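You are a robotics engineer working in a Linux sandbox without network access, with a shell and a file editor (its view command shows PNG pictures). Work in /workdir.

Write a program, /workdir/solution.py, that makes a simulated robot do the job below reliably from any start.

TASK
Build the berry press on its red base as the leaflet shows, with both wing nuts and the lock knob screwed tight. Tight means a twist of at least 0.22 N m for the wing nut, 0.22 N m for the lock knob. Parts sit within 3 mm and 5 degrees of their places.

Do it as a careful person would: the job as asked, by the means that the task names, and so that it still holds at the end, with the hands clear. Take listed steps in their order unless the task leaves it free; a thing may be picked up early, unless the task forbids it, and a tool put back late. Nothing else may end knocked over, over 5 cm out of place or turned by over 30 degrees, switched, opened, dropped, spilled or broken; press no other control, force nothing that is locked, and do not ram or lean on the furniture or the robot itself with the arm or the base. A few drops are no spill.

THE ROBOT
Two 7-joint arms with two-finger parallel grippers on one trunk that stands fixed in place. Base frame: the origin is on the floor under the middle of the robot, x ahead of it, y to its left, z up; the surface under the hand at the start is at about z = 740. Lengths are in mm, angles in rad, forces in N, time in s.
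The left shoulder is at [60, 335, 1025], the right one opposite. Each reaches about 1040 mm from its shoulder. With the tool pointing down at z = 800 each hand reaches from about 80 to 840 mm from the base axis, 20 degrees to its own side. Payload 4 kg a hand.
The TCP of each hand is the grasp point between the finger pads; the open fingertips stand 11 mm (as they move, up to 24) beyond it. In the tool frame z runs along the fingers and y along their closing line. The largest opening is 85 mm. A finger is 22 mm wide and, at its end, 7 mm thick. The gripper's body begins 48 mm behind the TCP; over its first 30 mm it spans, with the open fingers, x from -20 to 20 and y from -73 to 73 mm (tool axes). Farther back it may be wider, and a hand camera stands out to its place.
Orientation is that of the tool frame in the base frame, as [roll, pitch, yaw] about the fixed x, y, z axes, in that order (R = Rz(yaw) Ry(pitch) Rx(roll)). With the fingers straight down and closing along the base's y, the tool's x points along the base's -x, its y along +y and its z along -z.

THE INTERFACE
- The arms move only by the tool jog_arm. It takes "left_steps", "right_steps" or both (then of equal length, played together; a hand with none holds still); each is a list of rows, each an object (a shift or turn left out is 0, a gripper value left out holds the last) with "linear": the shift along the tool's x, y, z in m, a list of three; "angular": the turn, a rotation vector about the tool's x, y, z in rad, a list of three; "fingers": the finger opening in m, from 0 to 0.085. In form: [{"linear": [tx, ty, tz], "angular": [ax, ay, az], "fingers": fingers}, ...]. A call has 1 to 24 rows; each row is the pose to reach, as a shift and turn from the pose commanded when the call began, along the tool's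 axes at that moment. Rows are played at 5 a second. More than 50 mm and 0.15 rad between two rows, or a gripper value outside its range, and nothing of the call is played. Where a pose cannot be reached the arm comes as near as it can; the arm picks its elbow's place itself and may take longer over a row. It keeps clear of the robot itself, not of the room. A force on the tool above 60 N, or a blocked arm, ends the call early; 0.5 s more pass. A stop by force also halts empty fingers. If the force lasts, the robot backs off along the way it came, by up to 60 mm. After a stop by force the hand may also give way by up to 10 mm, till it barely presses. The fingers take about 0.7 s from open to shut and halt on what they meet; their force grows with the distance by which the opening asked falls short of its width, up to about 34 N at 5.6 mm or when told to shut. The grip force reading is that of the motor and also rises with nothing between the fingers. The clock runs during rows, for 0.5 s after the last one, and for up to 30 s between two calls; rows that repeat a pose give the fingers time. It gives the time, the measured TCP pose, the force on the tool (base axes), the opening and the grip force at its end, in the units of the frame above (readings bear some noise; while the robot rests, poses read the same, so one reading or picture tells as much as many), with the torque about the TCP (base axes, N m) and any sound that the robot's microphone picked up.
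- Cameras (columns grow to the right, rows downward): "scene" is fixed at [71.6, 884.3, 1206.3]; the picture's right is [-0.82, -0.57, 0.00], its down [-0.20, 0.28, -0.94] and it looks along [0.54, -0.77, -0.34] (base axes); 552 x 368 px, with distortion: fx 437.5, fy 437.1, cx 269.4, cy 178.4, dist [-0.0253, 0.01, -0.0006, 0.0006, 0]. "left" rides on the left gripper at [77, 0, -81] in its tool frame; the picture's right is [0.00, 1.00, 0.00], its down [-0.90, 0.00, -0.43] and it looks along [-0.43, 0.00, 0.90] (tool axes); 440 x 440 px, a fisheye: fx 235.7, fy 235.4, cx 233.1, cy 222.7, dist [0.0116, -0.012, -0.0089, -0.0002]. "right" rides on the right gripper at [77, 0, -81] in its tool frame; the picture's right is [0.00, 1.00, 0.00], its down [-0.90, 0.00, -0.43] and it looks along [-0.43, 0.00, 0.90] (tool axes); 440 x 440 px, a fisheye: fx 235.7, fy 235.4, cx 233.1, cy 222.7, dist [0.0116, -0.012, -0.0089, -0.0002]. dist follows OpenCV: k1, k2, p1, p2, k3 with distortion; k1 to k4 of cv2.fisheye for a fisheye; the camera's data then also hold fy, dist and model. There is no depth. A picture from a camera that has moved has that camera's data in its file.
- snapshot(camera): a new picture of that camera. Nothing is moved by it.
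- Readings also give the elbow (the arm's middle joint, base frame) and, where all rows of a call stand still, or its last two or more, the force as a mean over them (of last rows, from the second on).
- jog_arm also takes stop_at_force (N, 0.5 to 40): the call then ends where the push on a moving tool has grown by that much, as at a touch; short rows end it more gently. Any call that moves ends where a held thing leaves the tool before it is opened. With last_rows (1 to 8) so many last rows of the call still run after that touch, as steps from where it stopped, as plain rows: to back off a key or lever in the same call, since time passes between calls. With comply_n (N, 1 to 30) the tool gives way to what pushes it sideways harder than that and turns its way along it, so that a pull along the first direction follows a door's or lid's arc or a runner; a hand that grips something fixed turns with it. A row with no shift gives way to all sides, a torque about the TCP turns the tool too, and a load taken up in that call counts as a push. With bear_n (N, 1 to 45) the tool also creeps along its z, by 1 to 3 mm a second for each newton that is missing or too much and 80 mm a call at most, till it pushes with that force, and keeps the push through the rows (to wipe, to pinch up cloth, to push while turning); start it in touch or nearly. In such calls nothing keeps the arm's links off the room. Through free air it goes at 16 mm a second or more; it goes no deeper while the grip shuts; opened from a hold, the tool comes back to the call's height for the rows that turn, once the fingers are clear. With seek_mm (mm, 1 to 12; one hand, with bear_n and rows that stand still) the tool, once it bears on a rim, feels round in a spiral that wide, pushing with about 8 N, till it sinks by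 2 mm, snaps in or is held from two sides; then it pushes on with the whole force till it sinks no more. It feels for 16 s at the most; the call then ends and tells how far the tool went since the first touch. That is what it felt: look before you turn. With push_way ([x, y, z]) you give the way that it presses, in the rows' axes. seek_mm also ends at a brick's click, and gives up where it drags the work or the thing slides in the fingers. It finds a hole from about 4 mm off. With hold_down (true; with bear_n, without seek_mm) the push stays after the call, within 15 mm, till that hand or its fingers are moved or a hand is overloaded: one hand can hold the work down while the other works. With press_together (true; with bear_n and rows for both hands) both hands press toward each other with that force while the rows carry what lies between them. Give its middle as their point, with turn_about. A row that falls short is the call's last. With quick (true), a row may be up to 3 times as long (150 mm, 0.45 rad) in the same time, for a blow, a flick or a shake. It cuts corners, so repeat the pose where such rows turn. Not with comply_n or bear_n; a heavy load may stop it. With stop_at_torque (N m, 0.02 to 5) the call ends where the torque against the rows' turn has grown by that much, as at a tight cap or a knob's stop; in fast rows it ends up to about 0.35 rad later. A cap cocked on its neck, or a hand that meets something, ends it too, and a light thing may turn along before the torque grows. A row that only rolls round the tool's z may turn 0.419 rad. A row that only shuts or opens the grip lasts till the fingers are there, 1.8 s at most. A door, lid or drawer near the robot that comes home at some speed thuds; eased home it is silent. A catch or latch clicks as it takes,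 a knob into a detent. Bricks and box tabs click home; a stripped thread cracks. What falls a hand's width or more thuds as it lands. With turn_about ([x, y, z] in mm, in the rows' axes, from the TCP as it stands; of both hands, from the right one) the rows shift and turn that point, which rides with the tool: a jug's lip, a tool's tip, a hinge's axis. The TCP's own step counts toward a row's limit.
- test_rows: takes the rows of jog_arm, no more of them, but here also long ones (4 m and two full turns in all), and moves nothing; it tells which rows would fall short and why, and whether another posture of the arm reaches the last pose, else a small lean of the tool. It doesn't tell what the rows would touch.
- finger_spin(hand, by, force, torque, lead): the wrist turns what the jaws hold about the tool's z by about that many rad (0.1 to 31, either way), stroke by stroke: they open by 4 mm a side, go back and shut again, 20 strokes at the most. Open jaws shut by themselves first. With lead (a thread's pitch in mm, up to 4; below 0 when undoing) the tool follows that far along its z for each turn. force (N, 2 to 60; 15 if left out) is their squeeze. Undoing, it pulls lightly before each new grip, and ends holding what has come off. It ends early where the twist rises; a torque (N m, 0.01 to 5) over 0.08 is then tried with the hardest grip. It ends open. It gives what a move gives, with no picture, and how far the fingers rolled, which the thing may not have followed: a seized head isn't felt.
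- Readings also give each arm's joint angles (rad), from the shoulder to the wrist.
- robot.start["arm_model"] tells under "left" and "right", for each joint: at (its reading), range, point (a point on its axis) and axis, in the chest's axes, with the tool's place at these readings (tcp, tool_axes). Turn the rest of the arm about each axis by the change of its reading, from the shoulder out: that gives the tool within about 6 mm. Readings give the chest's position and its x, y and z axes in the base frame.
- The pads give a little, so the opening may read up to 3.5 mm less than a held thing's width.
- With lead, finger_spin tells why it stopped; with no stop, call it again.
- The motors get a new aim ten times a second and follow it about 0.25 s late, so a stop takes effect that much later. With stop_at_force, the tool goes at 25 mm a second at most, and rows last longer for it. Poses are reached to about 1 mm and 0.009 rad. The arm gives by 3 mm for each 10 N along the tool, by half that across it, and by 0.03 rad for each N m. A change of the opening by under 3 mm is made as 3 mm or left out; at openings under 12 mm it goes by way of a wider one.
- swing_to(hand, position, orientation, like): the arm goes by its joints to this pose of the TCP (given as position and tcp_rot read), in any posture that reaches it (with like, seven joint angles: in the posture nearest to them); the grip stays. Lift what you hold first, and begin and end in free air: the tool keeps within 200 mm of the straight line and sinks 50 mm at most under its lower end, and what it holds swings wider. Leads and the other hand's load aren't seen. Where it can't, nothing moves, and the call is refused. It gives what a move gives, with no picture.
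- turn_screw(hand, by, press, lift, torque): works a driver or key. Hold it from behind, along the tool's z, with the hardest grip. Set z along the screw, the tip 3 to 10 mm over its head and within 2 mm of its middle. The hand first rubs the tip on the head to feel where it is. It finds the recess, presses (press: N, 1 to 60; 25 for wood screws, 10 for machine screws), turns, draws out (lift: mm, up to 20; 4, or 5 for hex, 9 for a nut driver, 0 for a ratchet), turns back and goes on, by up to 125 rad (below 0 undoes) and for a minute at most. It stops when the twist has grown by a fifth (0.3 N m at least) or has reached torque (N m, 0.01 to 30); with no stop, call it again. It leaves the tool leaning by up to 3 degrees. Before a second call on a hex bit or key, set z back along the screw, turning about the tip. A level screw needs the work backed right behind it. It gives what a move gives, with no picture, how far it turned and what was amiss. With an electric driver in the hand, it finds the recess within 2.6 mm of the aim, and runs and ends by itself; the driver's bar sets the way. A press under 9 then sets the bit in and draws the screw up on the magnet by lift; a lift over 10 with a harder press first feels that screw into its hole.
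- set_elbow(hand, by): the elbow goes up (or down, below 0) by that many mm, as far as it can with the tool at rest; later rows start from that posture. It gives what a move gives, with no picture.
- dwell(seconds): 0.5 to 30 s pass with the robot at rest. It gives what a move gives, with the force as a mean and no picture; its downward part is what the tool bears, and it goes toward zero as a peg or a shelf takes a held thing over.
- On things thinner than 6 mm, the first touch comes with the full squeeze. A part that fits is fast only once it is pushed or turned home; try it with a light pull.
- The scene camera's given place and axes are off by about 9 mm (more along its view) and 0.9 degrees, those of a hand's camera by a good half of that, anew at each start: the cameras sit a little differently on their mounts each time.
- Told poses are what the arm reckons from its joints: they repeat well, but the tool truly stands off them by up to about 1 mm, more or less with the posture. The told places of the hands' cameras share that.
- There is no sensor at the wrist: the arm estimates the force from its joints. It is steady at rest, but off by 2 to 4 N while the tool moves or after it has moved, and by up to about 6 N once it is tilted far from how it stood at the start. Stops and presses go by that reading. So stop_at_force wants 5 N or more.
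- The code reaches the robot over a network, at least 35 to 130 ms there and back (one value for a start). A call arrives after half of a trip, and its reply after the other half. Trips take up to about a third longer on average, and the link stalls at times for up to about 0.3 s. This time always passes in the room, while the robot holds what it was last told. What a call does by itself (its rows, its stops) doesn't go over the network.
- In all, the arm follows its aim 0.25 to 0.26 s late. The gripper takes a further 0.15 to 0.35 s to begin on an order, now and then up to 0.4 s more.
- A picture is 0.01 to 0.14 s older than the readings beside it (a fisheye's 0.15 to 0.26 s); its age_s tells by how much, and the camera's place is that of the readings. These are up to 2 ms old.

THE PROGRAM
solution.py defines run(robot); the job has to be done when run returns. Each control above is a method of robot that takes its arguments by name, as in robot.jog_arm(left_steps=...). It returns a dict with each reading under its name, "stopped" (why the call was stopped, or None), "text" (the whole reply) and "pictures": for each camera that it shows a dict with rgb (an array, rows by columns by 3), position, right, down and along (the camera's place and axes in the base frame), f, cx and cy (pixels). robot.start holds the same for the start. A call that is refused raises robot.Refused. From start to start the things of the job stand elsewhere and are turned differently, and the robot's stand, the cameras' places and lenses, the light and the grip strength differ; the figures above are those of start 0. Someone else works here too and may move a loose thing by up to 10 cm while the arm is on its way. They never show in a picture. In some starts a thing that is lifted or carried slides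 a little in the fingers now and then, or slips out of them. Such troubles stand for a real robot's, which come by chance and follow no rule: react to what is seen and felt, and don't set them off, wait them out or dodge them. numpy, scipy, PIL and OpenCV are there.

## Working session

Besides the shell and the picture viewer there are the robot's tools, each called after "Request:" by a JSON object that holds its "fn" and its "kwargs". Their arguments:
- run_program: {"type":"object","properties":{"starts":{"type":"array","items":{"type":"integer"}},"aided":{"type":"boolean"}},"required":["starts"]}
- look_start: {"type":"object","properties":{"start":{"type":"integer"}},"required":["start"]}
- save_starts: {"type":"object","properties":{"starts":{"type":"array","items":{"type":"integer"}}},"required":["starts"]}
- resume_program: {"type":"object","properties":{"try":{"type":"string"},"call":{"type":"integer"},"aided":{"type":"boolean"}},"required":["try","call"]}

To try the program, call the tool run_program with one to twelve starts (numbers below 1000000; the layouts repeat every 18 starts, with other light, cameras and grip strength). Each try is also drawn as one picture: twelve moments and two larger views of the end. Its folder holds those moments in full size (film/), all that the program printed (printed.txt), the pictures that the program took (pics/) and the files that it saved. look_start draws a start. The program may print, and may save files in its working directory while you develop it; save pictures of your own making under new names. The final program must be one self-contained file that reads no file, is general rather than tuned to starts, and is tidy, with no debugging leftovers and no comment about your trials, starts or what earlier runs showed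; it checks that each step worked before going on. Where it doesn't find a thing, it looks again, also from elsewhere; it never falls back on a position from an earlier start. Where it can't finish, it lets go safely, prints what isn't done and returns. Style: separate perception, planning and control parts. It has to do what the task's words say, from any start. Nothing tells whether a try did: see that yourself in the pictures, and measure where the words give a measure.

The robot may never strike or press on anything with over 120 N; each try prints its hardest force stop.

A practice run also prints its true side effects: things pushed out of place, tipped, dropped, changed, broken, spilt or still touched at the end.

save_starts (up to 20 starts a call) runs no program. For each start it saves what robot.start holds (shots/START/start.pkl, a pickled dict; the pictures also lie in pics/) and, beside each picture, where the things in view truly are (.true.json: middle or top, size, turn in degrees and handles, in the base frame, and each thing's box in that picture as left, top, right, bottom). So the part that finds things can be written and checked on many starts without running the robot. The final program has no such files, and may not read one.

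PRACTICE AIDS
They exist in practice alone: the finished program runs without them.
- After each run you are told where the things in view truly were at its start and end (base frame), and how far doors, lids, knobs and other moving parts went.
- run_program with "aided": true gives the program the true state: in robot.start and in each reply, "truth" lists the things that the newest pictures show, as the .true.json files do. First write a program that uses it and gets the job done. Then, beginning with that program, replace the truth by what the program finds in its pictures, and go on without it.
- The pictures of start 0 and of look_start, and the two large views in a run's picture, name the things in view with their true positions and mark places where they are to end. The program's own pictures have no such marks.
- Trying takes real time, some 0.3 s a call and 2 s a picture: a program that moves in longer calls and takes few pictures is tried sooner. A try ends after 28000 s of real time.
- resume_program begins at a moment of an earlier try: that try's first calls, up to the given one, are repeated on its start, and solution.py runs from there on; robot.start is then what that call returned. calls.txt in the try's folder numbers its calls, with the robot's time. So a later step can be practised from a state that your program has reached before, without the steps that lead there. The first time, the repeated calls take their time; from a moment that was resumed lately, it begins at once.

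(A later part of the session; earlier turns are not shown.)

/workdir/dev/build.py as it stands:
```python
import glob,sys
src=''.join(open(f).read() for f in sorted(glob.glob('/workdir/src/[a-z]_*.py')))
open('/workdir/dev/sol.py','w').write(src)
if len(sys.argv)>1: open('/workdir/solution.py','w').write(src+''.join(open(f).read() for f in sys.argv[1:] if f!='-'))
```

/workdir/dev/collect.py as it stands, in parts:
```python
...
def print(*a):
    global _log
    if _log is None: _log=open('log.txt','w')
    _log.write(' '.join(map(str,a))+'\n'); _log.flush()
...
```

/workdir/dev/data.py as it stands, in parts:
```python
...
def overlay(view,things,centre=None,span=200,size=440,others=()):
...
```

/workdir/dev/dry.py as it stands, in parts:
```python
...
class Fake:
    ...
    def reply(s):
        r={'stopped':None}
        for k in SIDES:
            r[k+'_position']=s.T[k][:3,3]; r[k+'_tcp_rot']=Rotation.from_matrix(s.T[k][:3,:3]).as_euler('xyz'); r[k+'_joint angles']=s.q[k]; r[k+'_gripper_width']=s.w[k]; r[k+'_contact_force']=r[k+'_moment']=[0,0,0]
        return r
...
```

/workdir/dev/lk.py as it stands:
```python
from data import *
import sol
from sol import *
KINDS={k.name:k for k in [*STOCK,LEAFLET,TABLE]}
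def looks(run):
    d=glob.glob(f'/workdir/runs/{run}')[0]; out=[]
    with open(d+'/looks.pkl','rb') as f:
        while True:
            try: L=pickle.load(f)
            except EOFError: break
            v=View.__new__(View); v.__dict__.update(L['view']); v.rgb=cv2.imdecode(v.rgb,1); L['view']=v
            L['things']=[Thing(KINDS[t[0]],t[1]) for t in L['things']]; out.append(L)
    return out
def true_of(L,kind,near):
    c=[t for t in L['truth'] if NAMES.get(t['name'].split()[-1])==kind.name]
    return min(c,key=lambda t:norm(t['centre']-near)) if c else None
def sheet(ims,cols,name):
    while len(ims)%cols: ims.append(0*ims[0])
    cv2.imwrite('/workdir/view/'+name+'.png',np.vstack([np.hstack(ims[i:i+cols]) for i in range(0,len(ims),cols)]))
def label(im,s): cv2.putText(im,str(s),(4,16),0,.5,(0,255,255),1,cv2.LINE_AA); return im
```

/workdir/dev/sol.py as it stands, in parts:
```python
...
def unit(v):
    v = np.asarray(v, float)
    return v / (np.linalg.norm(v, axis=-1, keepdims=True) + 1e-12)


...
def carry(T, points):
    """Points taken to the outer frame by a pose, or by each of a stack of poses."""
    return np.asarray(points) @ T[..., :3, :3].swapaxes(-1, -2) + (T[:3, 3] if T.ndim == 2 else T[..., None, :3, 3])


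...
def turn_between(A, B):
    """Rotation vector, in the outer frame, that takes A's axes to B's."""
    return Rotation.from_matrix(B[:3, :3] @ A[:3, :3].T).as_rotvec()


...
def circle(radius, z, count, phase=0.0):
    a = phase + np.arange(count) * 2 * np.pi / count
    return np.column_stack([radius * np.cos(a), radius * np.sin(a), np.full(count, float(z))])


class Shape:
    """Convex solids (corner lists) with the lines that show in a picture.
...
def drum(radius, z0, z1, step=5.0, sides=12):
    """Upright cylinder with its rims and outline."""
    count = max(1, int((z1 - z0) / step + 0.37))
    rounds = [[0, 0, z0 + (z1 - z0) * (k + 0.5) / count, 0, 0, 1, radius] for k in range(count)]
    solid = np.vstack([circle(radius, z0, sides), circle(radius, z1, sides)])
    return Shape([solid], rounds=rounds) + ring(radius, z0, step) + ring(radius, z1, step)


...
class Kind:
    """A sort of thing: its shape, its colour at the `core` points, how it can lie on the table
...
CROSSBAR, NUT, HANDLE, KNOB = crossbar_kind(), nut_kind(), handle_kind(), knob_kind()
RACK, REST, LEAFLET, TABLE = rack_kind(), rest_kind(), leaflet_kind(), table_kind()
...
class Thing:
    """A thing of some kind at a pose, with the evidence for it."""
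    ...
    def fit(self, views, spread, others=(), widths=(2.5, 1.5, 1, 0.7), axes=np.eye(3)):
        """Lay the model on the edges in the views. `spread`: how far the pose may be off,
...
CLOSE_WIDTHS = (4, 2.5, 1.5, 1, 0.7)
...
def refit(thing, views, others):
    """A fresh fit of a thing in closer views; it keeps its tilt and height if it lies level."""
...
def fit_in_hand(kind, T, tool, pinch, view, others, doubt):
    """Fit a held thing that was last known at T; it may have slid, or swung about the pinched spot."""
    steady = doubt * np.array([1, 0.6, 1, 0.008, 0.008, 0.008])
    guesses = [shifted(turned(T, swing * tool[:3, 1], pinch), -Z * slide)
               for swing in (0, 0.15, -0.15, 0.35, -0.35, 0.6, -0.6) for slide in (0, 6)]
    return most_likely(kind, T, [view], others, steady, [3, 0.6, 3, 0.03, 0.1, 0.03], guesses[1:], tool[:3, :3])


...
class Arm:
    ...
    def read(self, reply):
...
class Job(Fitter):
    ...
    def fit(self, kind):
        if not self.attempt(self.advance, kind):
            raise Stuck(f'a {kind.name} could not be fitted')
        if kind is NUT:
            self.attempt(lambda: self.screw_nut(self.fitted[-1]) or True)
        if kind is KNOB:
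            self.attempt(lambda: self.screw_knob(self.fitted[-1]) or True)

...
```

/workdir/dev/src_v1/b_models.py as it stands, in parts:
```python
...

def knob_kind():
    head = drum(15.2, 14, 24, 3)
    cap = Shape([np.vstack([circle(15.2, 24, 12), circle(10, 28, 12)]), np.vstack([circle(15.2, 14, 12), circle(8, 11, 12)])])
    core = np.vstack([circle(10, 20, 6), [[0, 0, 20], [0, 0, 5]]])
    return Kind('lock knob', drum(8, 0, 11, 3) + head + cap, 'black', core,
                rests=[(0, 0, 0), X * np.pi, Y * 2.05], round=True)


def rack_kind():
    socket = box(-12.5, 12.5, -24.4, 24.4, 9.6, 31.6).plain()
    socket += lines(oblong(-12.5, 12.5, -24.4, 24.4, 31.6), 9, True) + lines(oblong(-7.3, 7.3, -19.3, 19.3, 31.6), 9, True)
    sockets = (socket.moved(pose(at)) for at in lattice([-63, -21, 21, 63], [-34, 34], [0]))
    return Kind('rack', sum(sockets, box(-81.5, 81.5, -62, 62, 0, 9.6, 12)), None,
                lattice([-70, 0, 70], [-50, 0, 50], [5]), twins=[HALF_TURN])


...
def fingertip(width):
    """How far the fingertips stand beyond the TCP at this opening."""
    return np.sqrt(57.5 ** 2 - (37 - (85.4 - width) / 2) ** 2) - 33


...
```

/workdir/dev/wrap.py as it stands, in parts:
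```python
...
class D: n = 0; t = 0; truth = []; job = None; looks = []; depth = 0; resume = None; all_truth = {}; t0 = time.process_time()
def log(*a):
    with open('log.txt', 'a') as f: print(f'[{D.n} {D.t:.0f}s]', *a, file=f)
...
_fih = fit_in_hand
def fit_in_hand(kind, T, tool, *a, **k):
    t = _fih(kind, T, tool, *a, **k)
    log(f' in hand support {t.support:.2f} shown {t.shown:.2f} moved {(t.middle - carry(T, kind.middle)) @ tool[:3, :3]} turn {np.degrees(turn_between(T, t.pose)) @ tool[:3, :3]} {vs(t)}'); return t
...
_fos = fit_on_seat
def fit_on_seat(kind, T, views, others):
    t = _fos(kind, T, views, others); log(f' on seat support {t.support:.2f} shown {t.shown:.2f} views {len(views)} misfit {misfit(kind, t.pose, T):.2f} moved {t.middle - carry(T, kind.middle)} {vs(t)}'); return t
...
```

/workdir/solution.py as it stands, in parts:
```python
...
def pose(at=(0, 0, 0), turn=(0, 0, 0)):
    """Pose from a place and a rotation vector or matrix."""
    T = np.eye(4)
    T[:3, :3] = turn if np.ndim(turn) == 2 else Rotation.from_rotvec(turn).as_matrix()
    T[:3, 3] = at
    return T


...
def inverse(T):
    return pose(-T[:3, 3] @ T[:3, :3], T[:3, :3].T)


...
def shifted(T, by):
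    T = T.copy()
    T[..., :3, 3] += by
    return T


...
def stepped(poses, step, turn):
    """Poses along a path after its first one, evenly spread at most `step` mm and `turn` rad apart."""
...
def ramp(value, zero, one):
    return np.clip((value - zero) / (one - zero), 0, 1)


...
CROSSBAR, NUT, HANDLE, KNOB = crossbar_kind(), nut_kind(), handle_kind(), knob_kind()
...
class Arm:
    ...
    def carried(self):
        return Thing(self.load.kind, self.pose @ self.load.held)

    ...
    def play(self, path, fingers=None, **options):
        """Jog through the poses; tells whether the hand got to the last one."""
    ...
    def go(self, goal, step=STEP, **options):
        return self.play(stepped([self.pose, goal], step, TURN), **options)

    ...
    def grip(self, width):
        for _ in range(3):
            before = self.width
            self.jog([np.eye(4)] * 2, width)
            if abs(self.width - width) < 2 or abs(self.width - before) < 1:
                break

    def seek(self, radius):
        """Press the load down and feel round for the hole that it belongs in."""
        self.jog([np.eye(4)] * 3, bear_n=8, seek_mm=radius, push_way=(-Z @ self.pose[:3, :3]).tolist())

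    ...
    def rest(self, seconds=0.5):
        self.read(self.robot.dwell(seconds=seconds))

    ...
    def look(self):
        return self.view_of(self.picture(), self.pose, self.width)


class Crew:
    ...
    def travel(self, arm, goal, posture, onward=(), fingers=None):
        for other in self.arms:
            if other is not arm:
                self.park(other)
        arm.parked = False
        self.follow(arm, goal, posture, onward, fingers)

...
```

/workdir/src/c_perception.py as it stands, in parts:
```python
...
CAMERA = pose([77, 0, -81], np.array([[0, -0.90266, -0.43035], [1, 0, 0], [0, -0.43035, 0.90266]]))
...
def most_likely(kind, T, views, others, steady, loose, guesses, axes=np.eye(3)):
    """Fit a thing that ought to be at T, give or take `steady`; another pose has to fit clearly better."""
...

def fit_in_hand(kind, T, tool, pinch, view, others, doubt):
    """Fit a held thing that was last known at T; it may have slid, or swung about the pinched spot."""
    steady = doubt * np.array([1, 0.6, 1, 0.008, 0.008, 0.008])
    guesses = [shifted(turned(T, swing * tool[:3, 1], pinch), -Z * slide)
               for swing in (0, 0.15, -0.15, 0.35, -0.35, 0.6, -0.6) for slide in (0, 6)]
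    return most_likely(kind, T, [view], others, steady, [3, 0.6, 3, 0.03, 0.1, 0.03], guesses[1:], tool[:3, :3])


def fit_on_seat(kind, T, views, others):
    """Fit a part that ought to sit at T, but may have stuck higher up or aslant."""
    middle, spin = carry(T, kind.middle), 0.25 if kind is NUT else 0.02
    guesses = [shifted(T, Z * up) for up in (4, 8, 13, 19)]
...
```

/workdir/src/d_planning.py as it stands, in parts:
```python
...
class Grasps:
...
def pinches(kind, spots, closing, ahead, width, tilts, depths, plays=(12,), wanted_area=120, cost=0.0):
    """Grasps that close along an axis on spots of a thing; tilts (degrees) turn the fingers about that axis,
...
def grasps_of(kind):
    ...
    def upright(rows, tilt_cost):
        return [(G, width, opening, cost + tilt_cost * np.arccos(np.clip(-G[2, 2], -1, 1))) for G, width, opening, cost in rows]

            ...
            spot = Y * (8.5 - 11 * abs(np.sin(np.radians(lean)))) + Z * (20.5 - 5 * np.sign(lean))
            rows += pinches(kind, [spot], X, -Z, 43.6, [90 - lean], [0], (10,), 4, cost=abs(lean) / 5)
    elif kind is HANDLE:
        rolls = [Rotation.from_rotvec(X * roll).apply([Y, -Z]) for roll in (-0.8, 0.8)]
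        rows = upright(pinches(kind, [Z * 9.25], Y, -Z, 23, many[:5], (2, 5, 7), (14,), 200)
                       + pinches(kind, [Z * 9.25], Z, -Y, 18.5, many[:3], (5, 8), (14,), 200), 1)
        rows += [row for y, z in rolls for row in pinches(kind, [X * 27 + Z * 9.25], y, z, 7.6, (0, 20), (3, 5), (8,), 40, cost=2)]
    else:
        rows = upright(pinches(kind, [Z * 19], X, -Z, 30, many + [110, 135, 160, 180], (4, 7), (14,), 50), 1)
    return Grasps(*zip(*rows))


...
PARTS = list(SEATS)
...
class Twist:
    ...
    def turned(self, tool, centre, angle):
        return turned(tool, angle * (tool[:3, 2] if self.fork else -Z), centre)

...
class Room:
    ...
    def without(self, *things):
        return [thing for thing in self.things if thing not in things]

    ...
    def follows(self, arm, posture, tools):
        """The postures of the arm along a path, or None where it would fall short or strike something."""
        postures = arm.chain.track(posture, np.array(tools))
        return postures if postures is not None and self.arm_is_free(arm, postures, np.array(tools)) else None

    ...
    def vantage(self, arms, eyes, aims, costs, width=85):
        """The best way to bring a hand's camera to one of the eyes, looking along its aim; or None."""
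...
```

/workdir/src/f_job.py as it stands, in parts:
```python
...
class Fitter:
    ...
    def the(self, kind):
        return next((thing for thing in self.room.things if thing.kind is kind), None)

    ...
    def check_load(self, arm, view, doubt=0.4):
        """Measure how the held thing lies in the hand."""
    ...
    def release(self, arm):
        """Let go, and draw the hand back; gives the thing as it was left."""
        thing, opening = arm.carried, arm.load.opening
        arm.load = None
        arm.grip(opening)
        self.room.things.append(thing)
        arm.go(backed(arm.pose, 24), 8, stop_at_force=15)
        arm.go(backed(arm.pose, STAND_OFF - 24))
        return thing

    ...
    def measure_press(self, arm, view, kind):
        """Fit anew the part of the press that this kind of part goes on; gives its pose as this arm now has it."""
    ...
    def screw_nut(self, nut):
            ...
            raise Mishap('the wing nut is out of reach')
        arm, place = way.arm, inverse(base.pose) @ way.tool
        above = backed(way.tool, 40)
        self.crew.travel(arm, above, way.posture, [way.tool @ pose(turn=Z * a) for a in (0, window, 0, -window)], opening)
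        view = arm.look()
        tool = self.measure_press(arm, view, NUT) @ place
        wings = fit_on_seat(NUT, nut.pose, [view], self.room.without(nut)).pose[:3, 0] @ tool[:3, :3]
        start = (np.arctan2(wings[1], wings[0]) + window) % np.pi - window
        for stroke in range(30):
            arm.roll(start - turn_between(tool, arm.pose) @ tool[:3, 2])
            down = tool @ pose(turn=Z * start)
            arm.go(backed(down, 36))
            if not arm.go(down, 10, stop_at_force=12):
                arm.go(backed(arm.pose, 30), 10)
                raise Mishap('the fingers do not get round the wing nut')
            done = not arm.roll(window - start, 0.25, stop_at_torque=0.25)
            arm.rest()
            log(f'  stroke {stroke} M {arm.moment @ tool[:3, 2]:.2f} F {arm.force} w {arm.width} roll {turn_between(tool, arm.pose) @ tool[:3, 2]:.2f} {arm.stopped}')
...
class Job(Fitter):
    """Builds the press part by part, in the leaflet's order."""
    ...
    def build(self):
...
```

```bash
cd /workdir/dev; cat > t34.py <<'E'
from lk import *
ims=[]
for run in ('011_start1013','011_start1009'):
    for L in looks(run):
        if L['call'] in (113,118):
            t=[t for t in L['things'] if t.kind is KNOB][0]; v=L['view']
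            ims.append(label(overlay(v,[],t.middle,55,330),f"{run[-4:]} {L['call']} {unit(v.eye-t.middle)[2]:.2f}"))
            ims.append(overlay(v,[t],t.middle,55,330))
sheet(ims,4,'a')
E
python3 t34.py
```

```text
(no output)
```

View /workdir/view/a.png

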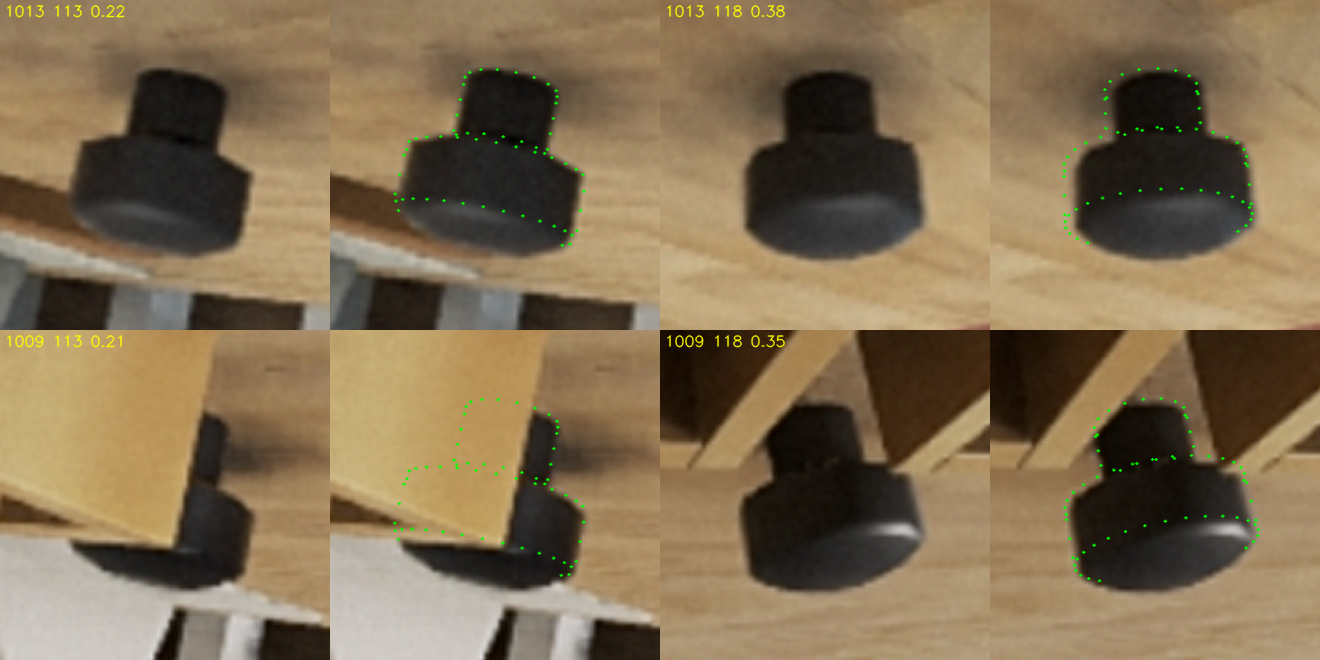

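```bash
cd /workdir/dev; cat > t35.py <<'E'
from lk import *
def kind(R,z0,z1,r,top):
    head=drum(R,z0,z1,3)
    cap=Shape([np.vstack([circle(R,z1,12),circle(7,top,12)])])
    return Kind('k',drum(r,0,z0,3)+head+cap,'black',[[0,0,20]],round=True)
G=[]
for a,b,calls in (('011_start1013','010_start1013',399),('011_start1009','010_start1009',473)):
    S=[L for L in looks(a) if L['call'] in (113,118)]; C=[L for L in looks(b) if L['call']==calls]
    t=[t for t in S[0]['things'] if t.kind is KNOB][0]
    G+=[(t.pose,[L['view']],[x for x in L['things'] if x.kind in (RACK,LEAFLET)]) for L in S+C]
def score(p,show=False):
    K=kind(*p); s=[]
    for T,V,O in G:
        t=Thing(K,T).fit(V,[2,2,.5,1e-4,1e-4,.1],O,CLOSE_WIDTHS); s.append(t.support)
    if show: print(np.round(s,2))
    return np.mean(s)
p=[14.6,14,24.5,7.7,26]
print(score([15.2,14,24,8,28],1))
for it in range(2):
    for k in range(5):
        vals=p[k]+np.arange(-4,5)*(0.2 if k in(0,3) else .4)
        sc=[score(p[:k]+[v]+p[k+1:]) for v in vals]; p[k]=vals[np.argmax(np.convolve(sc,[.25,.5,.25],'same'))]
        print(k,round(p[k],2),np.round(sc,3))
score(p,1)
E
python3 t35.py
```

```text
[0.66 0.67 0.47 0.63 0.65 0.44]
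0.5882325730122738
0 14.4 [0.64 0.68 0.7  0.7  0.68 0.65 0.6  0.55 0.52]
1 14.0 [0.64 0.65 0.68 0.7  0.7  0.69 0.65 0.63 0.63]
2 24.1 [0.68 0.69 0.7  0.7  0.7  0.69 0.67 0.66 0.66]
3 7.7 [0.66 0.67 0.69 0.69 0.7  0.69 0.68 0.66 0.64]
4 27.2 [0.68 0.68 0.68 0.69 0.7  0.71 0.72 0.73 0.74]
0 14.4 [0.6  0.65 0.7  0.72 0.73 0.71 0.68 0.62 0.57]
1 13.6 [0.65 0.69 0.72 0.73 0.73 0.71 0.68 0.66 0.66]
2 24.1 [0.68 0.7  0.72 0.73 0.73 0.73 0.7  0.68 0.67]
3 7.7 [0.67 0.69 0.7  0.72 0.73 0.73 0.72 0.7  0.67]
4 28.4 [0.7  0.7  0.71 0.72 0.73 0.74 0.74 0.74 0.74]
[0.76 0.78 0.79 0.66 0.72 0.73]
```

```bash
cd /workdir; python3 - <<'E'
s=open('src/b_models.py').read()
a=s.index('def knob_kind'); b=s.index('def rack_kind')
s=s[:a]+'''def knob_kind():
    dome = Shape([np.vstack([circle(14.4, 24.1, 12), circle(7, 27.5, 12)])])
    core = np.vstack([circle(10, 20, 6), [[0, 0, 20], [0, 0, 5]]])
    return Kind('lock knob', drum(7.7, 0, 13.8, 3) + drum(14.4, 13.8, 24.1, 3) + dome, 'black', core,
                rests=[(0, 0, 0), X * np.pi, Y * 1.12], round=True)


'''+s[b:]
open('src/b_models.py','w').write(s)
E
python3 dev/build.py; cd dev; cat > t36.py <<'E'
from lk import *
for run in ('010_start1013','010_start1007','010_start1009','009_start5'):
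    Ls=looks(run)
    for i,L in enumerate(Ls):
        if L['load'] and L['load'][0]=='lock knob' and not Ls[i-1]['load']:
            T=L['tool']@L['load'][1]; tool=L['tool']
            t=fit_in_hand(KNOB,T,tool,carry(tool,Z*(fingertip(29)-7)),L['view'],L['things'],1.2)
            C=Ls[i-1]; k=[x for x in C['things'] if x.kind is KNOB][0]; f=refit(k,[C['view']],[])
            print(run,L['call'],'confirm',round(f.support,2),(f.middle-k.middle),'hand',round(t.support,2),(t.middle-carry(T,KNOB.middle))@tool[:3,:3],np.degrees(turn_between(T,t.pose))@tool[:3,:3], L['view'].grippers[0][0])
print(KNOB.rests[2], carry(KNOB.rests[2],[[7.7,0,0],[14.4,0,13.8],[14.4,0,24.1]]))
E
python3 t36.py; grep -h 'w2[789]\.\|w30\.' ../runs/010_start1013/calls.log | sed -n '/^4[01]/p' | cut -c1-120 | head -4
```

```text
010_start1013 409 confirm 0.79 [-0.84 -0.32 -0.  ] hand 0.75 [-0.05  0.64  1.38] [-0.07 -0.34 -0.01] 30
010_start1007 413 confirm 0.79 [ 0.35  0.07 -0.  ] hand 0.77 [-0.18  0.71 -2.16] [  0.8  -31.84   0.48] 29
010_start1007 460 confirm 0.59 [-2.07  0.7  -0.95] hand 0.56 [0.1  0.73 0.02] [-0.04 -0.27 -0.  ] 29
010_start1007 486 confirm 0.65 [-1.15  0.39 -0.85] hand 0.61 [-0.83  0.61  0.96] [ 0.02 -0.26  0.  ] 29
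010_start1007 512 confirm 0.65 [-0.14 -1.19 -1.32] hand 0.6 [-0.03  0.59  0.91] [ 0.22 -0.42 -0.  ] 29
010_start1007 538 confirm 0.65 [-1.    0.8  -0.87] hand 0.6 [-0.12  0.56  0.28] [ 0.23 -0.03 -0.  ] 29
010_start1007 564 confirm 0.61 [-1.32 -0.25  0.09] hand 0.59 [-0.42  0.58  0.9 ] [ 0.03 -0.5  -0.  ] 29
010_start1007 590 confirm 0.63 [-0.16 -0.3  -0.72] hand 0.64 [-0.77  0.67  0.81] [ 0.02 -0.01 -0.  ] 29
010_start1007 616 confirm 0.62 [-0.33  0.47 -0.17] hand 0.62 [-0.8   0.64  0.32] [-0.2  -0.06 -0.  ] 29
010_start1007 642 confirm 0.66 [-0.21 -0.65 -0.61] hand 0.28 [0.18 0.22 0.08] [-0.02 -0.01  0.  ] 0
010_start1009 483 confirm 0.73 [-0.07 -0.6  -0.  ] hand 0.74 [-0.14  0.61 -1.78] [  0.59 -18.8    0.26] 30
009_start5 667 confirm 0.83 [ 0.52 -0.19 -0.  ] hand 0.75 [0.37 0.7  1.24] [ 0.19 -0.35  0.04] 30
[[  0.44   0.     0.9  -12.38]
 [  0.     1.     0.     0.  ]
 [ -0.9    0.     0.44   6.95]
 [  0.     0.     0.     1.  ]] [[-9.02  0.    0.02]
 [ 6.32  0.    0.  ]
 [15.59  0.    4.49]]
403 590.9 jog_arm  l 2 p[808.9 377.9 776.2] F[-0.7 -1.9  0.4] M[0.29, -0.01, 0.06] w29.6/35.8 q7 0.211 
404 591.9 jog_arm  l 2 p[808.9 377.9 776.2] F[-0.9 -1.9  0.5] M[0.29, -0.04, 0.06] w29.6/35.5 q7 0.211 
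405 593.2 jog_arm {'stop_at_force': 25} l 4 p[808.4 378.4 790.8] F[ 0.3 -2.1 -1.9] M[0.28, -0.1, 0.2] w29.6/35.8 q7 0.20
406 594.3 jog_arm  l 2 p[809.  378.2 839.5] F[-2.3 -1.2 -1.4] M[0.23, -0.46, -0.01] w29.6/36.1 q7 0.19 
```

```bash
cd /workdir; python3 - <<'E'
s=open('src/c_perception.py').read()
old=s[s.index('def fit_in_hand'):s.index('def fit_on_seat')]
new='''def fit_in_hand(kind, T, tool, pinch, view, others, doubt):
    """Fit a held thing that was last known at T; it may have slid, or swung about the pinched spot.
    The knob's tilt does not show from above, and its weight has no lever."""
    steady = doubt * np.array([1, 0.6, 1, 0.008, 0.008, 0.008])
    loose = np.array([3, 0.6, 3, 0.03, 0.1, 0.03]) * np.repeat([1, 0.05 if kind is KNOB else 1], 3)
    swings = (0,) if kind is KNOB else (0, 0.15, -0.15, 0.35, -0.35, 0.6, -0.6)
    guesses = [shifted(turned(T, swing * tool[:3, 1], pinch), -Z * slide) for swing in swings for slide in (0, 6)]
    return most_likely(kind, T, [view], others, steady, loose, guesses[1:], tool[:3, :3])


'''
s=s.replace(old,new); open('src/c_perception.py','w').write(s)
s=open('src/d_planning.py').read()
s=s.replace('''        rows = upright(pinches(kind, [Z * 19], X, -Z, 30, many + [110, 135, 160, 180], (4, 7), (14,), 50), 1)
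''','''        rows = upright(pinches(kind, [Z * 19], X, -Z, 29, many + [110, 135, 160, 180], (4, 7), (14,), 50), 1)
        rows = [(G, width, opening, cost + 2 * ramp(unit((G @ CAMERA)[:3, 3])[2], 0.8, 0.9)) for G, width, opening, cost in rows]
''')
open('src/d_planning.py','w').write(s)
E
cat > dev/x2.py <<'E'
def side_views(job, c, dist=150):
    for az in (2.4, 4.0):
        for slant in (1.35, 1.2, 1.0, 0.8):
            sides = np.array([[np.sin(slant) * np.cos(a), np.sin(slant) * np.sin(a), np.cos(slant)] for a in az + np.array([0, .4, -.4, .8, -.8])])
            way = job.room.vantage(job.arms, c + dist * sides, -sides, np.zeros(5))
            if way:
                try:
                    job.crew.travel(way.arm, way.tool, way.posture, fingers=85); way.arm.look(); log('SIDE', c, slant); break
                except Mishap: pass
def extra(): return [l[:260] for l in D.reply['text'].splitlines() if not l.startswith(('left', 'right', 'chest', 'time_s'))]
_ins = Job.insert
def insert(s, arm, home, release, radius):
    if arm.load.kind is not KNOB: return _ins(s, arm, home, release, radius)
    load = arm.load
    view = arm.look(); s.check_load(arm, view); goal = s.measure_press(arm, view, KNOB) @ home
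    tool_at = lambda h: shifted(goal, Z * h) @ inverse(load.held)
    def say(w): arm.rest(); log('  K', w, 'foot-goal', (arm.carried.pose - goal)[:3, 3], 'F', arm.force, 'M', arm.moment.round(2).tolist(), 'w', arm.width)
    def pull():
        here = arm.pose; r = arm.go(shifted(here, 6 * Z), 1.5, stop_at_force=8); say(f'pull free={r}')
        arm.go(shifted(arm.pose, -Z * (arm.pose - here)[2, 3]), 1.5, stop_at_force=10); say('back'); return not r
    arm.go(tool_at(9), 8); say('hover')
    r = arm.go(tool_at(-6), 1.5, stop_at_force=8); say(f'down free={r}')
    arm.seek(4); log('  K seek', arm.stopped, extra()); say('seek')
    arm.look()
    pull()
    c = arm.carried.pose[:3, 3]
    for k in range(3):
        path = [turned(arm.pose, -Z * a, c) for a in np.linspace(0, .5, 5)]
        if s.room.follows(arm, arm.posture, path) is None: log('  K no turn'); break
        arm.play(path[1:]); say('turned')
        if pull(): break
    arm.look()
    return True
Job.insert = insert
def plan(job):
    PARTS[:] = [CROSSBAR, HANDLE, KNOB]
    _cs = Job.check_seated
    Job.check_seated = lambda s, arm, t: (fit_on_seat(KNOB, t.pose, [arm.look()], s.room.without(t)), side_views(s, t.middle)) if t.kind is KNOB else _cs(s, arm, t)
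    job.build()
    side_views(job, job.the(KNOB).middle)
E
python3 - <<'E'
s=open('/workdir/src/f_job.py').read()
s=s.replace("""        for stroke in range(30):
            arm.play(stepped([arm.pose, *sweep""","""        for stroke in range(40):
            arm.play(stepped([arm.pose, *sweep""")
s=s.replace("""            arm.grip(opening)
            arm.look()
            if done and stroke > 16:""","""            firm = abs(arm.moment[2]) > 0.45
            arm.grip(opening)
            arm.look()
            if done and firm:""")
open('/workdir/src/f_job.py','w').write(s)
E
python3 dev/build.py dev/wrap.py dev/x2.py; grep -n 'firm' solution.py
```

```text
1935:    def confirm(self, arm, thing):
1950:        change = self.confirm(arm, thing)
2032:        self.confirm(arm, thing)
2178:            firm = abs(arm.moment[2]) > 0.45
2181:            if done and firm:
2376:after(Job, 'confirm', lambda r, s, arm, t: f' confirm moved {norm(carry(r, t.middle) - t.middle):.1f} turn {np.degrees(norm(turn_between(np.eye(4), r))):.1f} {vs(t)}')
```

Request:
{"fn": "run_program", "kwargs": {"starts": [1013,1009,1007], "aided": true}}

```text
start 1013: the program ran to its end; ended at 981 s after 774 calls; force stops 0; side effects: none; picture: runs/012_start1013/film.png
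truly, at the start (base frame, mm): berry press base middle [574.0, -16.0, 849.0], turned 177.0 degrees; oak stave middle [699.0, 173.0, 746.0], turned 40.0 degrees; oak stave middle [744.0, 42.0, 746.0], turned 18.0 degrees; oak stave middle [632.0, 448.0, 746.0], turned -83.0 degrees; oak stave middle [876.0, 248.0, 746.0], turned 27.0 degrees; oak stave middle [583.0, 330.0, 760.0], turned 36.0 degrees; oak stave middle [723.0, 117.0, 746.0], turned -119.0 degrees; oak stave middle [618.0, 182.0, 746.0], turned 83.0 degrees; oak stave middle [746.0, -102.0, 746.0], turned 146.0 degrees; basket hoop middle [497.0, 269.0, 751.0], turned 171.0 degrees; sieve sleeve middle [762.0, -242.0, 802.0], turned 116.0 degrees; wooden plunger middle [666.0, -468.0, 804.0], turned -99.0 degrees; press crossbar middle [449.0, -275.0, 799.0], turned -82.0 degrees; press handle middle [631.0, -214.0, 749.0], turned -108.0 degrees; wing nut middle [655.0, -336.0, 749.0], turned 16.0 degrees; wing nut middle [536.0, -332.0, 749.0], turned 149.0 degrees
truly, at the end (base frame, mm): berry press base middle [574.0, -16.0, 849.0], turned 177.0 degrees; oak stave middle [699.0, 173.0, 746.0], turned 40.0 degrees; oak stave middle [744.0, 42.0, 746.0], turned 18.0 degrees; oak stave middle [632.0, 448.0, 746.0], turned -83.0 degrees; oak stave middle [876.0, 248.0, 746.0], turned 27.0 degrees; oak stave middle [583.0, 330.0, 760.0], turned 36.0 degrees; oak stave middle [723.0, 117.0, 746.0], turned -119.0 degrees; oak stave middle [618.0, 182.0, 746.0], turned 83.0 degrees; oak stave middle [746.0, -102.0, 746.0], turned 146.0 degrees; basket hoop middle [497.0, 269.0, 751.0], turned 171.0 degrees; sieve sleeve middle [762.0, -242.0, 802.0], turned 116.0 degrees; wooden plunger middle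 [666.0, -468.0, 804.0], turned -99.0 degrees; press crossbar middle [574.0, -28.0, 963.0], turned 177.0 degrees; press handle middle [575.0, -28.0, 993.0], turned -4.0 degrees; wing nut middle [655.0, -336.0, 749.0], turned 16.0 degrees; wing nut middle [536.0, -332.0, 749.0], turned 149.0 degrees

start 1009: the program ran to its end; ended at 1359 s after 1078 calls; force stops 0; side effects: none; picture: runs/012_start1009/film.png
truly, at the start (base frame, mm): berry press base middle [628.0, 1.0, 849.0], turned 0.0 degrees; oak stave middle [430.0, 110.0, 746.0], turned -19.0 degrees; oak stave middle [592.0, 162.0, 746.0], turned 98.0 degrees; oak stave middle [466.0, 455.0, 746.0], turned -45.0 degrees; oak stave middle [558.0, 229.0, 769.0], turned 179.0 degrees; oak stave middle [785.0, 186.0, 746.0], turned 125.0 degrees; oak stave middle [775.0, 441.0, 746.0], turned -149.0 degrees; oak stave middle [623.0, 539.0, 746.0], turned 49.0 degrees; oak stave middle [593.0, 418.0, 746.0], turned 85.0 degrees; basket hoop middle [527.0, 283.0, 751.0], turned -91.0 degrees; sieve sleeve middle [751.0, -161.0, 802.0], turned 92.0 degrees; wooden plunger middle [839.0, -323.0, 804.0], turned 46.0 degrees; press crossbar middle [470.0, -217.0, 797.0], turned -89.0 degrees; press handle middle [604.0, -235.0, 749.0], turned -62.0 degrees; wing nut middle [727.0, -352.0, 749.0], turned -25.0 degrees; wing nut middle [589.0, -379.0, 749.0], turned 122.0 degrees
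truly, at the end (base frame, mm): berry press base middle [628.0, 2.0, 849.0], turned 0.0 degrees; oak stave middle [430.0, 110.0, 746.0], turned -19.0 degrees; oak stave middle [592.0, 162.0, 746.0], turned 98.0 degrees; oak stave middle [466.0, 455.0, 746.0], turned -45.0 degrees; oak stave middle [558.0, 229.0, 769.0], turned 179.0 degrees; oak stave middle [785.0, 186.0, 746.0], turned 125.0 degrees; oak stave middle [775.0, 441.0, 746.0], turned -149.0 degrees; oak stave middle [623.0, 539.0, 746.0], turned 49.0 degrees; oak stave middle [593.0, 418.0, 746.0], turned 85.0 degrees; basket hoop middle [527.0, 283.0, 751.0], turned -91.0 degrees; sieve sleeve middle [751.0, -161.0, 802.0], turned 92.0 degrees; wooden plunger middle [839.0, -323.0, 804.0], turned 46.0 degrees; press crossbar middle [627.0, 13.0, 963.0], turned 180.0 degrees; press handle middle [627.0, 13.0, 993.0], turned -1.0 degrees; wing nut middle [727.0, -352.0, 749.0], turned -25.0 degrees; wing nut middle [589.0, -379.0, 749.0], turned 122.0 degrees

start 1007: the program ran to its end; ended at 1549 s after 1268 calls; force stops 0; side effects: none; picture: runs/012_start1007/film.png
truly, at the start (base frame, mm): berry press base middle [528.0, -10.0, 849.0], turned -88.0 degrees; oak stave middle [809.0, 150.0, 746.0], turned 69.0 degrees; oak stave middle [699.0, 14.0, 746.0], turned -74.0 degrees; oak stave middle [500.0, 437.0, 746.0], turned 107.0 degrees; oak stave middle [848.0, 373.0, 746.0], turned 80.0 degrees; oak stave middle [689.0, 18.0, 758.0], turned -82.0 degrees; oak stave middle [676.0, 137.0, 746.0], turned -145.0 degrees; oak stave middle [567.0, 337.0, 746.0], turned -110.0 degrees; oak stave middle [648.0, 372.0, 753.0], turned -94.0 degrees; basket hoop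 middle [501.0, 213.0, 751.0], turned -95.0 degrees; sieve sleeve middle [755.0, -197.0, 802.0], turned 30.0 degrees; wooden plunger middle [775.0, -469.0, 804.0], turned 22.0 degrees; press crossbar middle [521.0, -314.0, 789.0], turned 13.0 degrees; press handle middle [799.0, 4.0, 749.0], turned -100.0 degrees; wing nut middle [750.0, -372.0, 749.0], turned 99.0 degrees; wing nut middle [542.0, -551.0, 749.0], turned 90.0 degrees
truly, at the end (base frame, mm): berry press base middle [528.0, -10.0, 849.0], turned -88.0 degrees; oak stave middle [809.0, 150.0, 746.0], turned 69.0 degrees; oak stave middle [699.0, 14.0, 746.0], turned -71.0 degrees; oak stave middle [500.0, 437.0, 746.0], turned 107.0 degrees; oak stave middle [848.0, 373.0, 746.0], turned 80.0 degrees; oak stave middle [676.0, 21.0, 758.0], turned -78.0 degrees; oak stave middle [676.0, 137.0, 746.0], turned -145.0 degrees; oak stave middle [567.0, 337.0, 746.0], turned -110.0 degrees; oak stave middle [648.0, 372.0, 753.0], turned -94.0 degrees; basket hoop middle [501.0, 213.0, 751.0], turned -95.0 degrees; sieve sleeve middle [755.0, -197.0, 802.0], turned 30.0 degrees; wooden plunger middle [775.0, -469.0, 804.0], turned 22.0 degrees; press crossbar middle [539.0, -11.0, 963.0], turned 92.0 degrees; press handle middle [539.0, -11.0, 993.0], turned -89.0 degrees; wing nut middle [750.0, -372.0, 749.0], turned 99.0 degrees; wing nut middle [542.0, -551.0, 749.0], turned 90.0 degrees
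```

```bash
cd /workdir
cd runs; for s in 1013 1009 1007; do echo == $s; sed -n '/FETCH lock/,$p' 012_start$s/log.txt | sed 's/no truth//' | grep -v 'tight M\|stroke' | cut -c1-330 | head -32; done
```

```text
== 1013
[108 160s] FETCH lock knob at [813.7 377.8 753.8] left tilt 12 w 29 cost 1.1 direct True slide [0. 0. 0.]
[113 171s]  confirm moved 1.0 turn 0.0 
[123 183s]  in hand support 0.65 shown 0.87 moved [ 0.1  0.6 -0.1] turn [ 0. -0. -0.] 
[128 196s]  in hand support 0.69 shown 0.87 moved [-0.1  0.  -0.1] turn [ 0.   0.1 -0. ] 
[128 196s]  press [573.8 -28.1 963.5] est-true [ 0.8 -0.1  0.5] tilt 0/0 yaw -3/177
[130 198s]   K hover foot-goal [ 0.5 -0.1  8.1] F [-0.9 -1.  -0.6] M [0.32, -0.23, 0.18] w 30.0
[132 202s]   K down free=True foot-goal [-0.4 -0.2 -0.1] F [-1.2  0.5  6.6] M [0.2, -0.02, 0.03] w 30.0
[133 218s]  SEEK 4 
[133 218s]   K seek None ['the left tool went since the first touch: [2.3, 1.7, -0.3]']
[134 219s]   K seek foot-goal [ 1.6  1.4 -0.4] F [-10.3  -4.    7.2] M [0.01, 0.02, 0.12] w 29.6
[139 224s]   K pull free=True foot-goal [ 1.5  1.5 -0.4] F [-7.3 -5.3 -0.5] M [-0.02, 0.03, 0.05] w 29.6
[141 226s]   K back foot-goal [ 1.5  1.7 -0.4] F [-7.4 -5.1 -0.1] M [-0.05, 0.05, 0.06] w 29.6
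[143 228s]   K turned foot-goal [ 1.2  2.6 -0.5] F [-10.2  -1.7  -0.1] M [-0.1, 0.01, 0.07] w 29.6
[145 231s]   K pull free=True foot-goal [ 1.3  3.2 -0.1] F [-9.1 -1.1 -6.3] M [-0.08, 0.01, 0.02] w 29.6
[147 233s]   K back foot-goal [ 1.3  3.3 -0.1] F [-8.4 -1.2 -5.7] M [-0.09, 0.11, 0.01] w 29.6
[149 235s]   K turned foot-goal [2.  3.7 1.1] F [-8.7 -0.5 -7. ] M [-0.18, 0.29, 0.04] w 29.6
[151 238s]   K pull free=True foot-goal [3.  5.3 4.7] F [ -6.3  -1.1 -10.3] M [0.06, 0.36, -0.06] w 29.6
[153 240s]   K back foot-goal [3.9 6.6 3.8] F [-5.3 -0.4 -6.4] M [0.26, 0.28, -0.08] w 29.6
[153 240s]   K no turn
[156 242s]  release at [ 577.8  -21.3 1026.8] tool tilt 11 F [-5.2  0.1 -6. ]
[162 249s]  on seat support 0.65 shown 1.00 views 1 misfit 0.40 moved [ 0.9 -0.4 -0.6] 
[166 254s] SIDE [ 573.8  -28.1 1023.2] 1.35
[171 266s] SIDE [ 573.8  -28.1 1023.2] 1.35
[171 266s] TWIST ('right', 3, array([ 0.5,  0.7, -0. ,  0.9,  0. ,  1.5, -0.2]))
[176 277s]  press [574.9 -29.  963.5] est-true [ 0.9 -1.   0.5] tilt 0/0 yaw -3/177
[766 970s] STATE lock knob cpu 28
[770 976s] SIDE [ 574.9  -29.  1016.2] 1.35
[774 981s] SIDE [ 574.9  -29.  1016.2] 1.35
[774 981s] END cpu 28
== 1009
[108 184s] FETCH lock knob at [811.9 319.4 753.8] left tilt 24 w 29 cost 0.6 direct True slide [0. 0. 0.]
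[113 193s]  confirm moved 0.5 turn 0.0 
[123 206s]  in hand support 0.72 shown 0.83 moved [-0.3  0.7 -0.9] turn [ 0.6 -0.6 -0.3] 
[127 213s]  in hand support 0.64 shown 0.83 moved [ 0.3 -0.1  0.1] turn [ 0.1 -0.1 -0. ] 
[127 213s]  press [627.6  12.2 963.5] est-true [ 0.6 -0.8  0.5] tilt 0/0 yaw -179/-179
[129 215s]   K hover foot-goal [0.6 0.1 9.1] F [-0.3  0.1  0.4] M [0.11, -0.11, 0.05] w 29.3
[131 219s]   K down free=False foot-goal [0.6 0.2 0.4] F [-0.5  0.5  1.6] M [0.15, -0.11, -0.04] w 29.3
[132 236s]  SEEK 4 
[132 236s]   K seek None ['the left tool went since the first touch: [0.9, 4.6, -0.7]']
[133 238s]   K seek foot-goal [1.4 4.5 0.1] F [-3.6 -2.3  9.1] M [0.01, 0.15, 0.08] w 29.6
[138 243s]   K pull free=True foot-goal [1.3 4.8 0.1] F [-3.2 -2.5  2.5] M [0.08, -0.03, 0.07] w 29.6
[140 244s]   K back foot-goal [1.4 5.1 0.1] F [-3.6 -2.2  2.4] M [0.11, -0.08, 0.07] w 29.6
[142 247s]   K turned foot-goal [ 1.4  6.8 -0.1] F [-5.7  0.7  0.1] M [-0.07, -0.52, 0.15] w 29.6
[144 250s]   K pull free=True foot-goal [2.1 6.9 4. ] F [-3.9 -0.5 -5.9] M [0.04, -0.05, 0.03] w 29.6
[146 252s]   K back foot-goal [2.4 6.8 1.1] F [-6.9 -0.5 -3.3] M [0.15, -0.42, 0.29] w 29.6
[148 254s]   K turned foot-goal [3.5 5.8 3. ] F [-5.6 -1.  -1.1] M [-0.09, -0.43, 0.17] w 29.6
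[150 257s]   K pull free=True foot-goal [4.1 6.1 6.6] F [-4.3 -0.2 -4.1] M [0.05, -0.52, 0.16] w 29.6
[152 260s]   K back foot-goal [3.5 6.1 3.4] F [-4.3 -2.7 -2.4] M [0.24, -0.57, 0.17] w 29.6
[152 260s]   K no turn
[155 262s]  release at [ 631.2   18.7 1026.3] tool tilt 23 F [-4.4 -2.4 -2.1]
[161 268s]  on seat support 0.71 shown 1.00 views 1 misfit 0.37 moved [ 1.   0.1 -0.5] 
[165 273s] SIDE [ 627.6   12.2 1023.2] 1.35
[170 284s] SIDE [ 627.6   12.2 1023.2] 1.35
[170 284s] TWIST ('left', 12, array([ 0.5,  0.7,  0. ,  0.9,  0. ,  1.3, -0.1]))
[174 291s]  press [628.6  12.8 963.5] est-true [ 0.6 -0.2  0.5] tilt 0/0 yaw -180/-180
[1069 1343s] STATE lock knob cpu 40
[1073 1349s] SIDE [ 628.6   12.8 1016.2] 1.35
[1078 1359s] SIDE [ 628.6   12.8 1016.2] 1.35
[1078 1359s] END cpu 41
== 1007
[152 266s] FETCH lock knob at [628.9 404.7 753.8] left tilt 12 w 29 cost 0.7 direct True slide [0. 0. 0.]
[157 276s]  confirm moved 0.8 turn 0.0 
[167 289s]  in hand support 0.59 shown 0.84 moved [-0.8  0.5  0.6] turn [ 0.2 -0.3 -0. ] 
[172 299s]  in hand support 0.54 shown 0.84 moved [1.  0.2 1.4] turn [ 0.   0.1 -0. ] 
[172 299s]  press [540.4 -10.1 963.5] est-true [ 1.4 -0.1  0.5] tilt 0/0 yaw 92/92
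[174 301s]   K hover foot-goal [-0.1 -0.2  9. ] F [ 0.5 -1.3  1.5] M [0.21, -0.08, -0.09] w 28.8
[176 304s]   K down free=False foot-goal [0.3 0.8 0.7] F [-0.8 -1.4  3.6] M [0.28, -0.22, 0.03] w 28.8
[177 321s]  SEEK 4 
[177 321s]   K seek None ['the left tool went since the first touch: [1.8, 1.0, 0.8]']
[178 322s]   K seek foot-goal [1.6 1.4 1.7] F [-7.7  3.6 11.5] M [-0.06, 0.18, -0.07] w 28.8
[183 327s]   K pull free=True foot-goal [1.9 1.2 1.8] F [-6.2  3.   3.4] M [0.02, 0.02, -0.08] w 28.8
[185 329s]   K back foot-goal [1.9 1.2 1.8] F [-5.9  3.1  3.7] M [0.01, 0.09, -0.07] w 28.8
[187 332s]   K turned foot-goal [2.6 0.7 1.7] F [-5.1 -0.8  1.4] M [0.29, -0.03, -0.07] w 28.8
[189 334s]   K pull free=True foot-goal [ 2.5 -0.   4.4] F [-3.7 -1.8 -5.8] M [0.27, -0.1, -0.17] w 28.8
[191 336s]   K back foot-goal [3.  0.2 3.2] F [-3.  -2.5 -3.4] M [0.32, 0.14, -0.17] w 28.8
[193 339s]   K turned foot-goal [ 3.7 -0.2  3.1] F [-1.6  0.5 -4.8] M [0.18, 0.15, -0.21] w 28.8
[195 342s]   K pull free=True foot-goal [ 3.9 -0.1  9.3] F [-1.4  0.  -6.4] M [0.25, -0.09, -0.27] w 28.8
[197 344s]   K back foot-goal [ 3.7 -0.1  3.6] F [-0.1 -0.9 -3.2] M [0.39, 0.04, -0.19] w 28.8
[199 347s]   K turned foot-goal [ 3.8 -0.9  3.8] F [ 0.7 -1.6 -4.1] M [0.21, -0.05, -0.26] w 28.8
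[201 349s]   K pull free=True foot-goal [ 3.8 -1.5  8.9] F [-0.8 -1.8 -6.1] M [0.26, -0.13, -0.28] w 28.8
[203 352s]   K back foot-goal [ 4.  -1.6  4.2] F [-0.8 -1.3 -2.4] M [0.26, -0.16, -0.22] w 28.8
[206 354s]  release at [ 544.2  -11.8 1027.2] tool tilt 11 F [-0.9 -1.2 -2.3]
[212 361s]  on seat support 0.61 shown 1.00 views 1 misfit 0.57 moved [-0.1 -1.5 -0.8] 
[216 367s] SIDE [ 540.4  -10.1 1023.2] 1.35
[221 377s] SIDE [ 540.4  -10.1 1023.2] 1.35
[221 377s] TWIST ('left', 3, array([ 0.6,  0.7,  0. ,  0.9, -0. ,  1.5,  0.2]))
[225 384s]  press [539.8 -11.9 963.5] est-true [-0.2 -0.9  0.5] tilt 0/0 yaw 92/92
[1260 1539s] STATE lock knob cpu 37
[1264 1546s] SIDE [ 539.8  -11.9 1016.2] 1.35
[1268 1549s] SIDE [ 539.8  -11.9 1016.2] 1.35
[1268 1549s] END cpu 37
```

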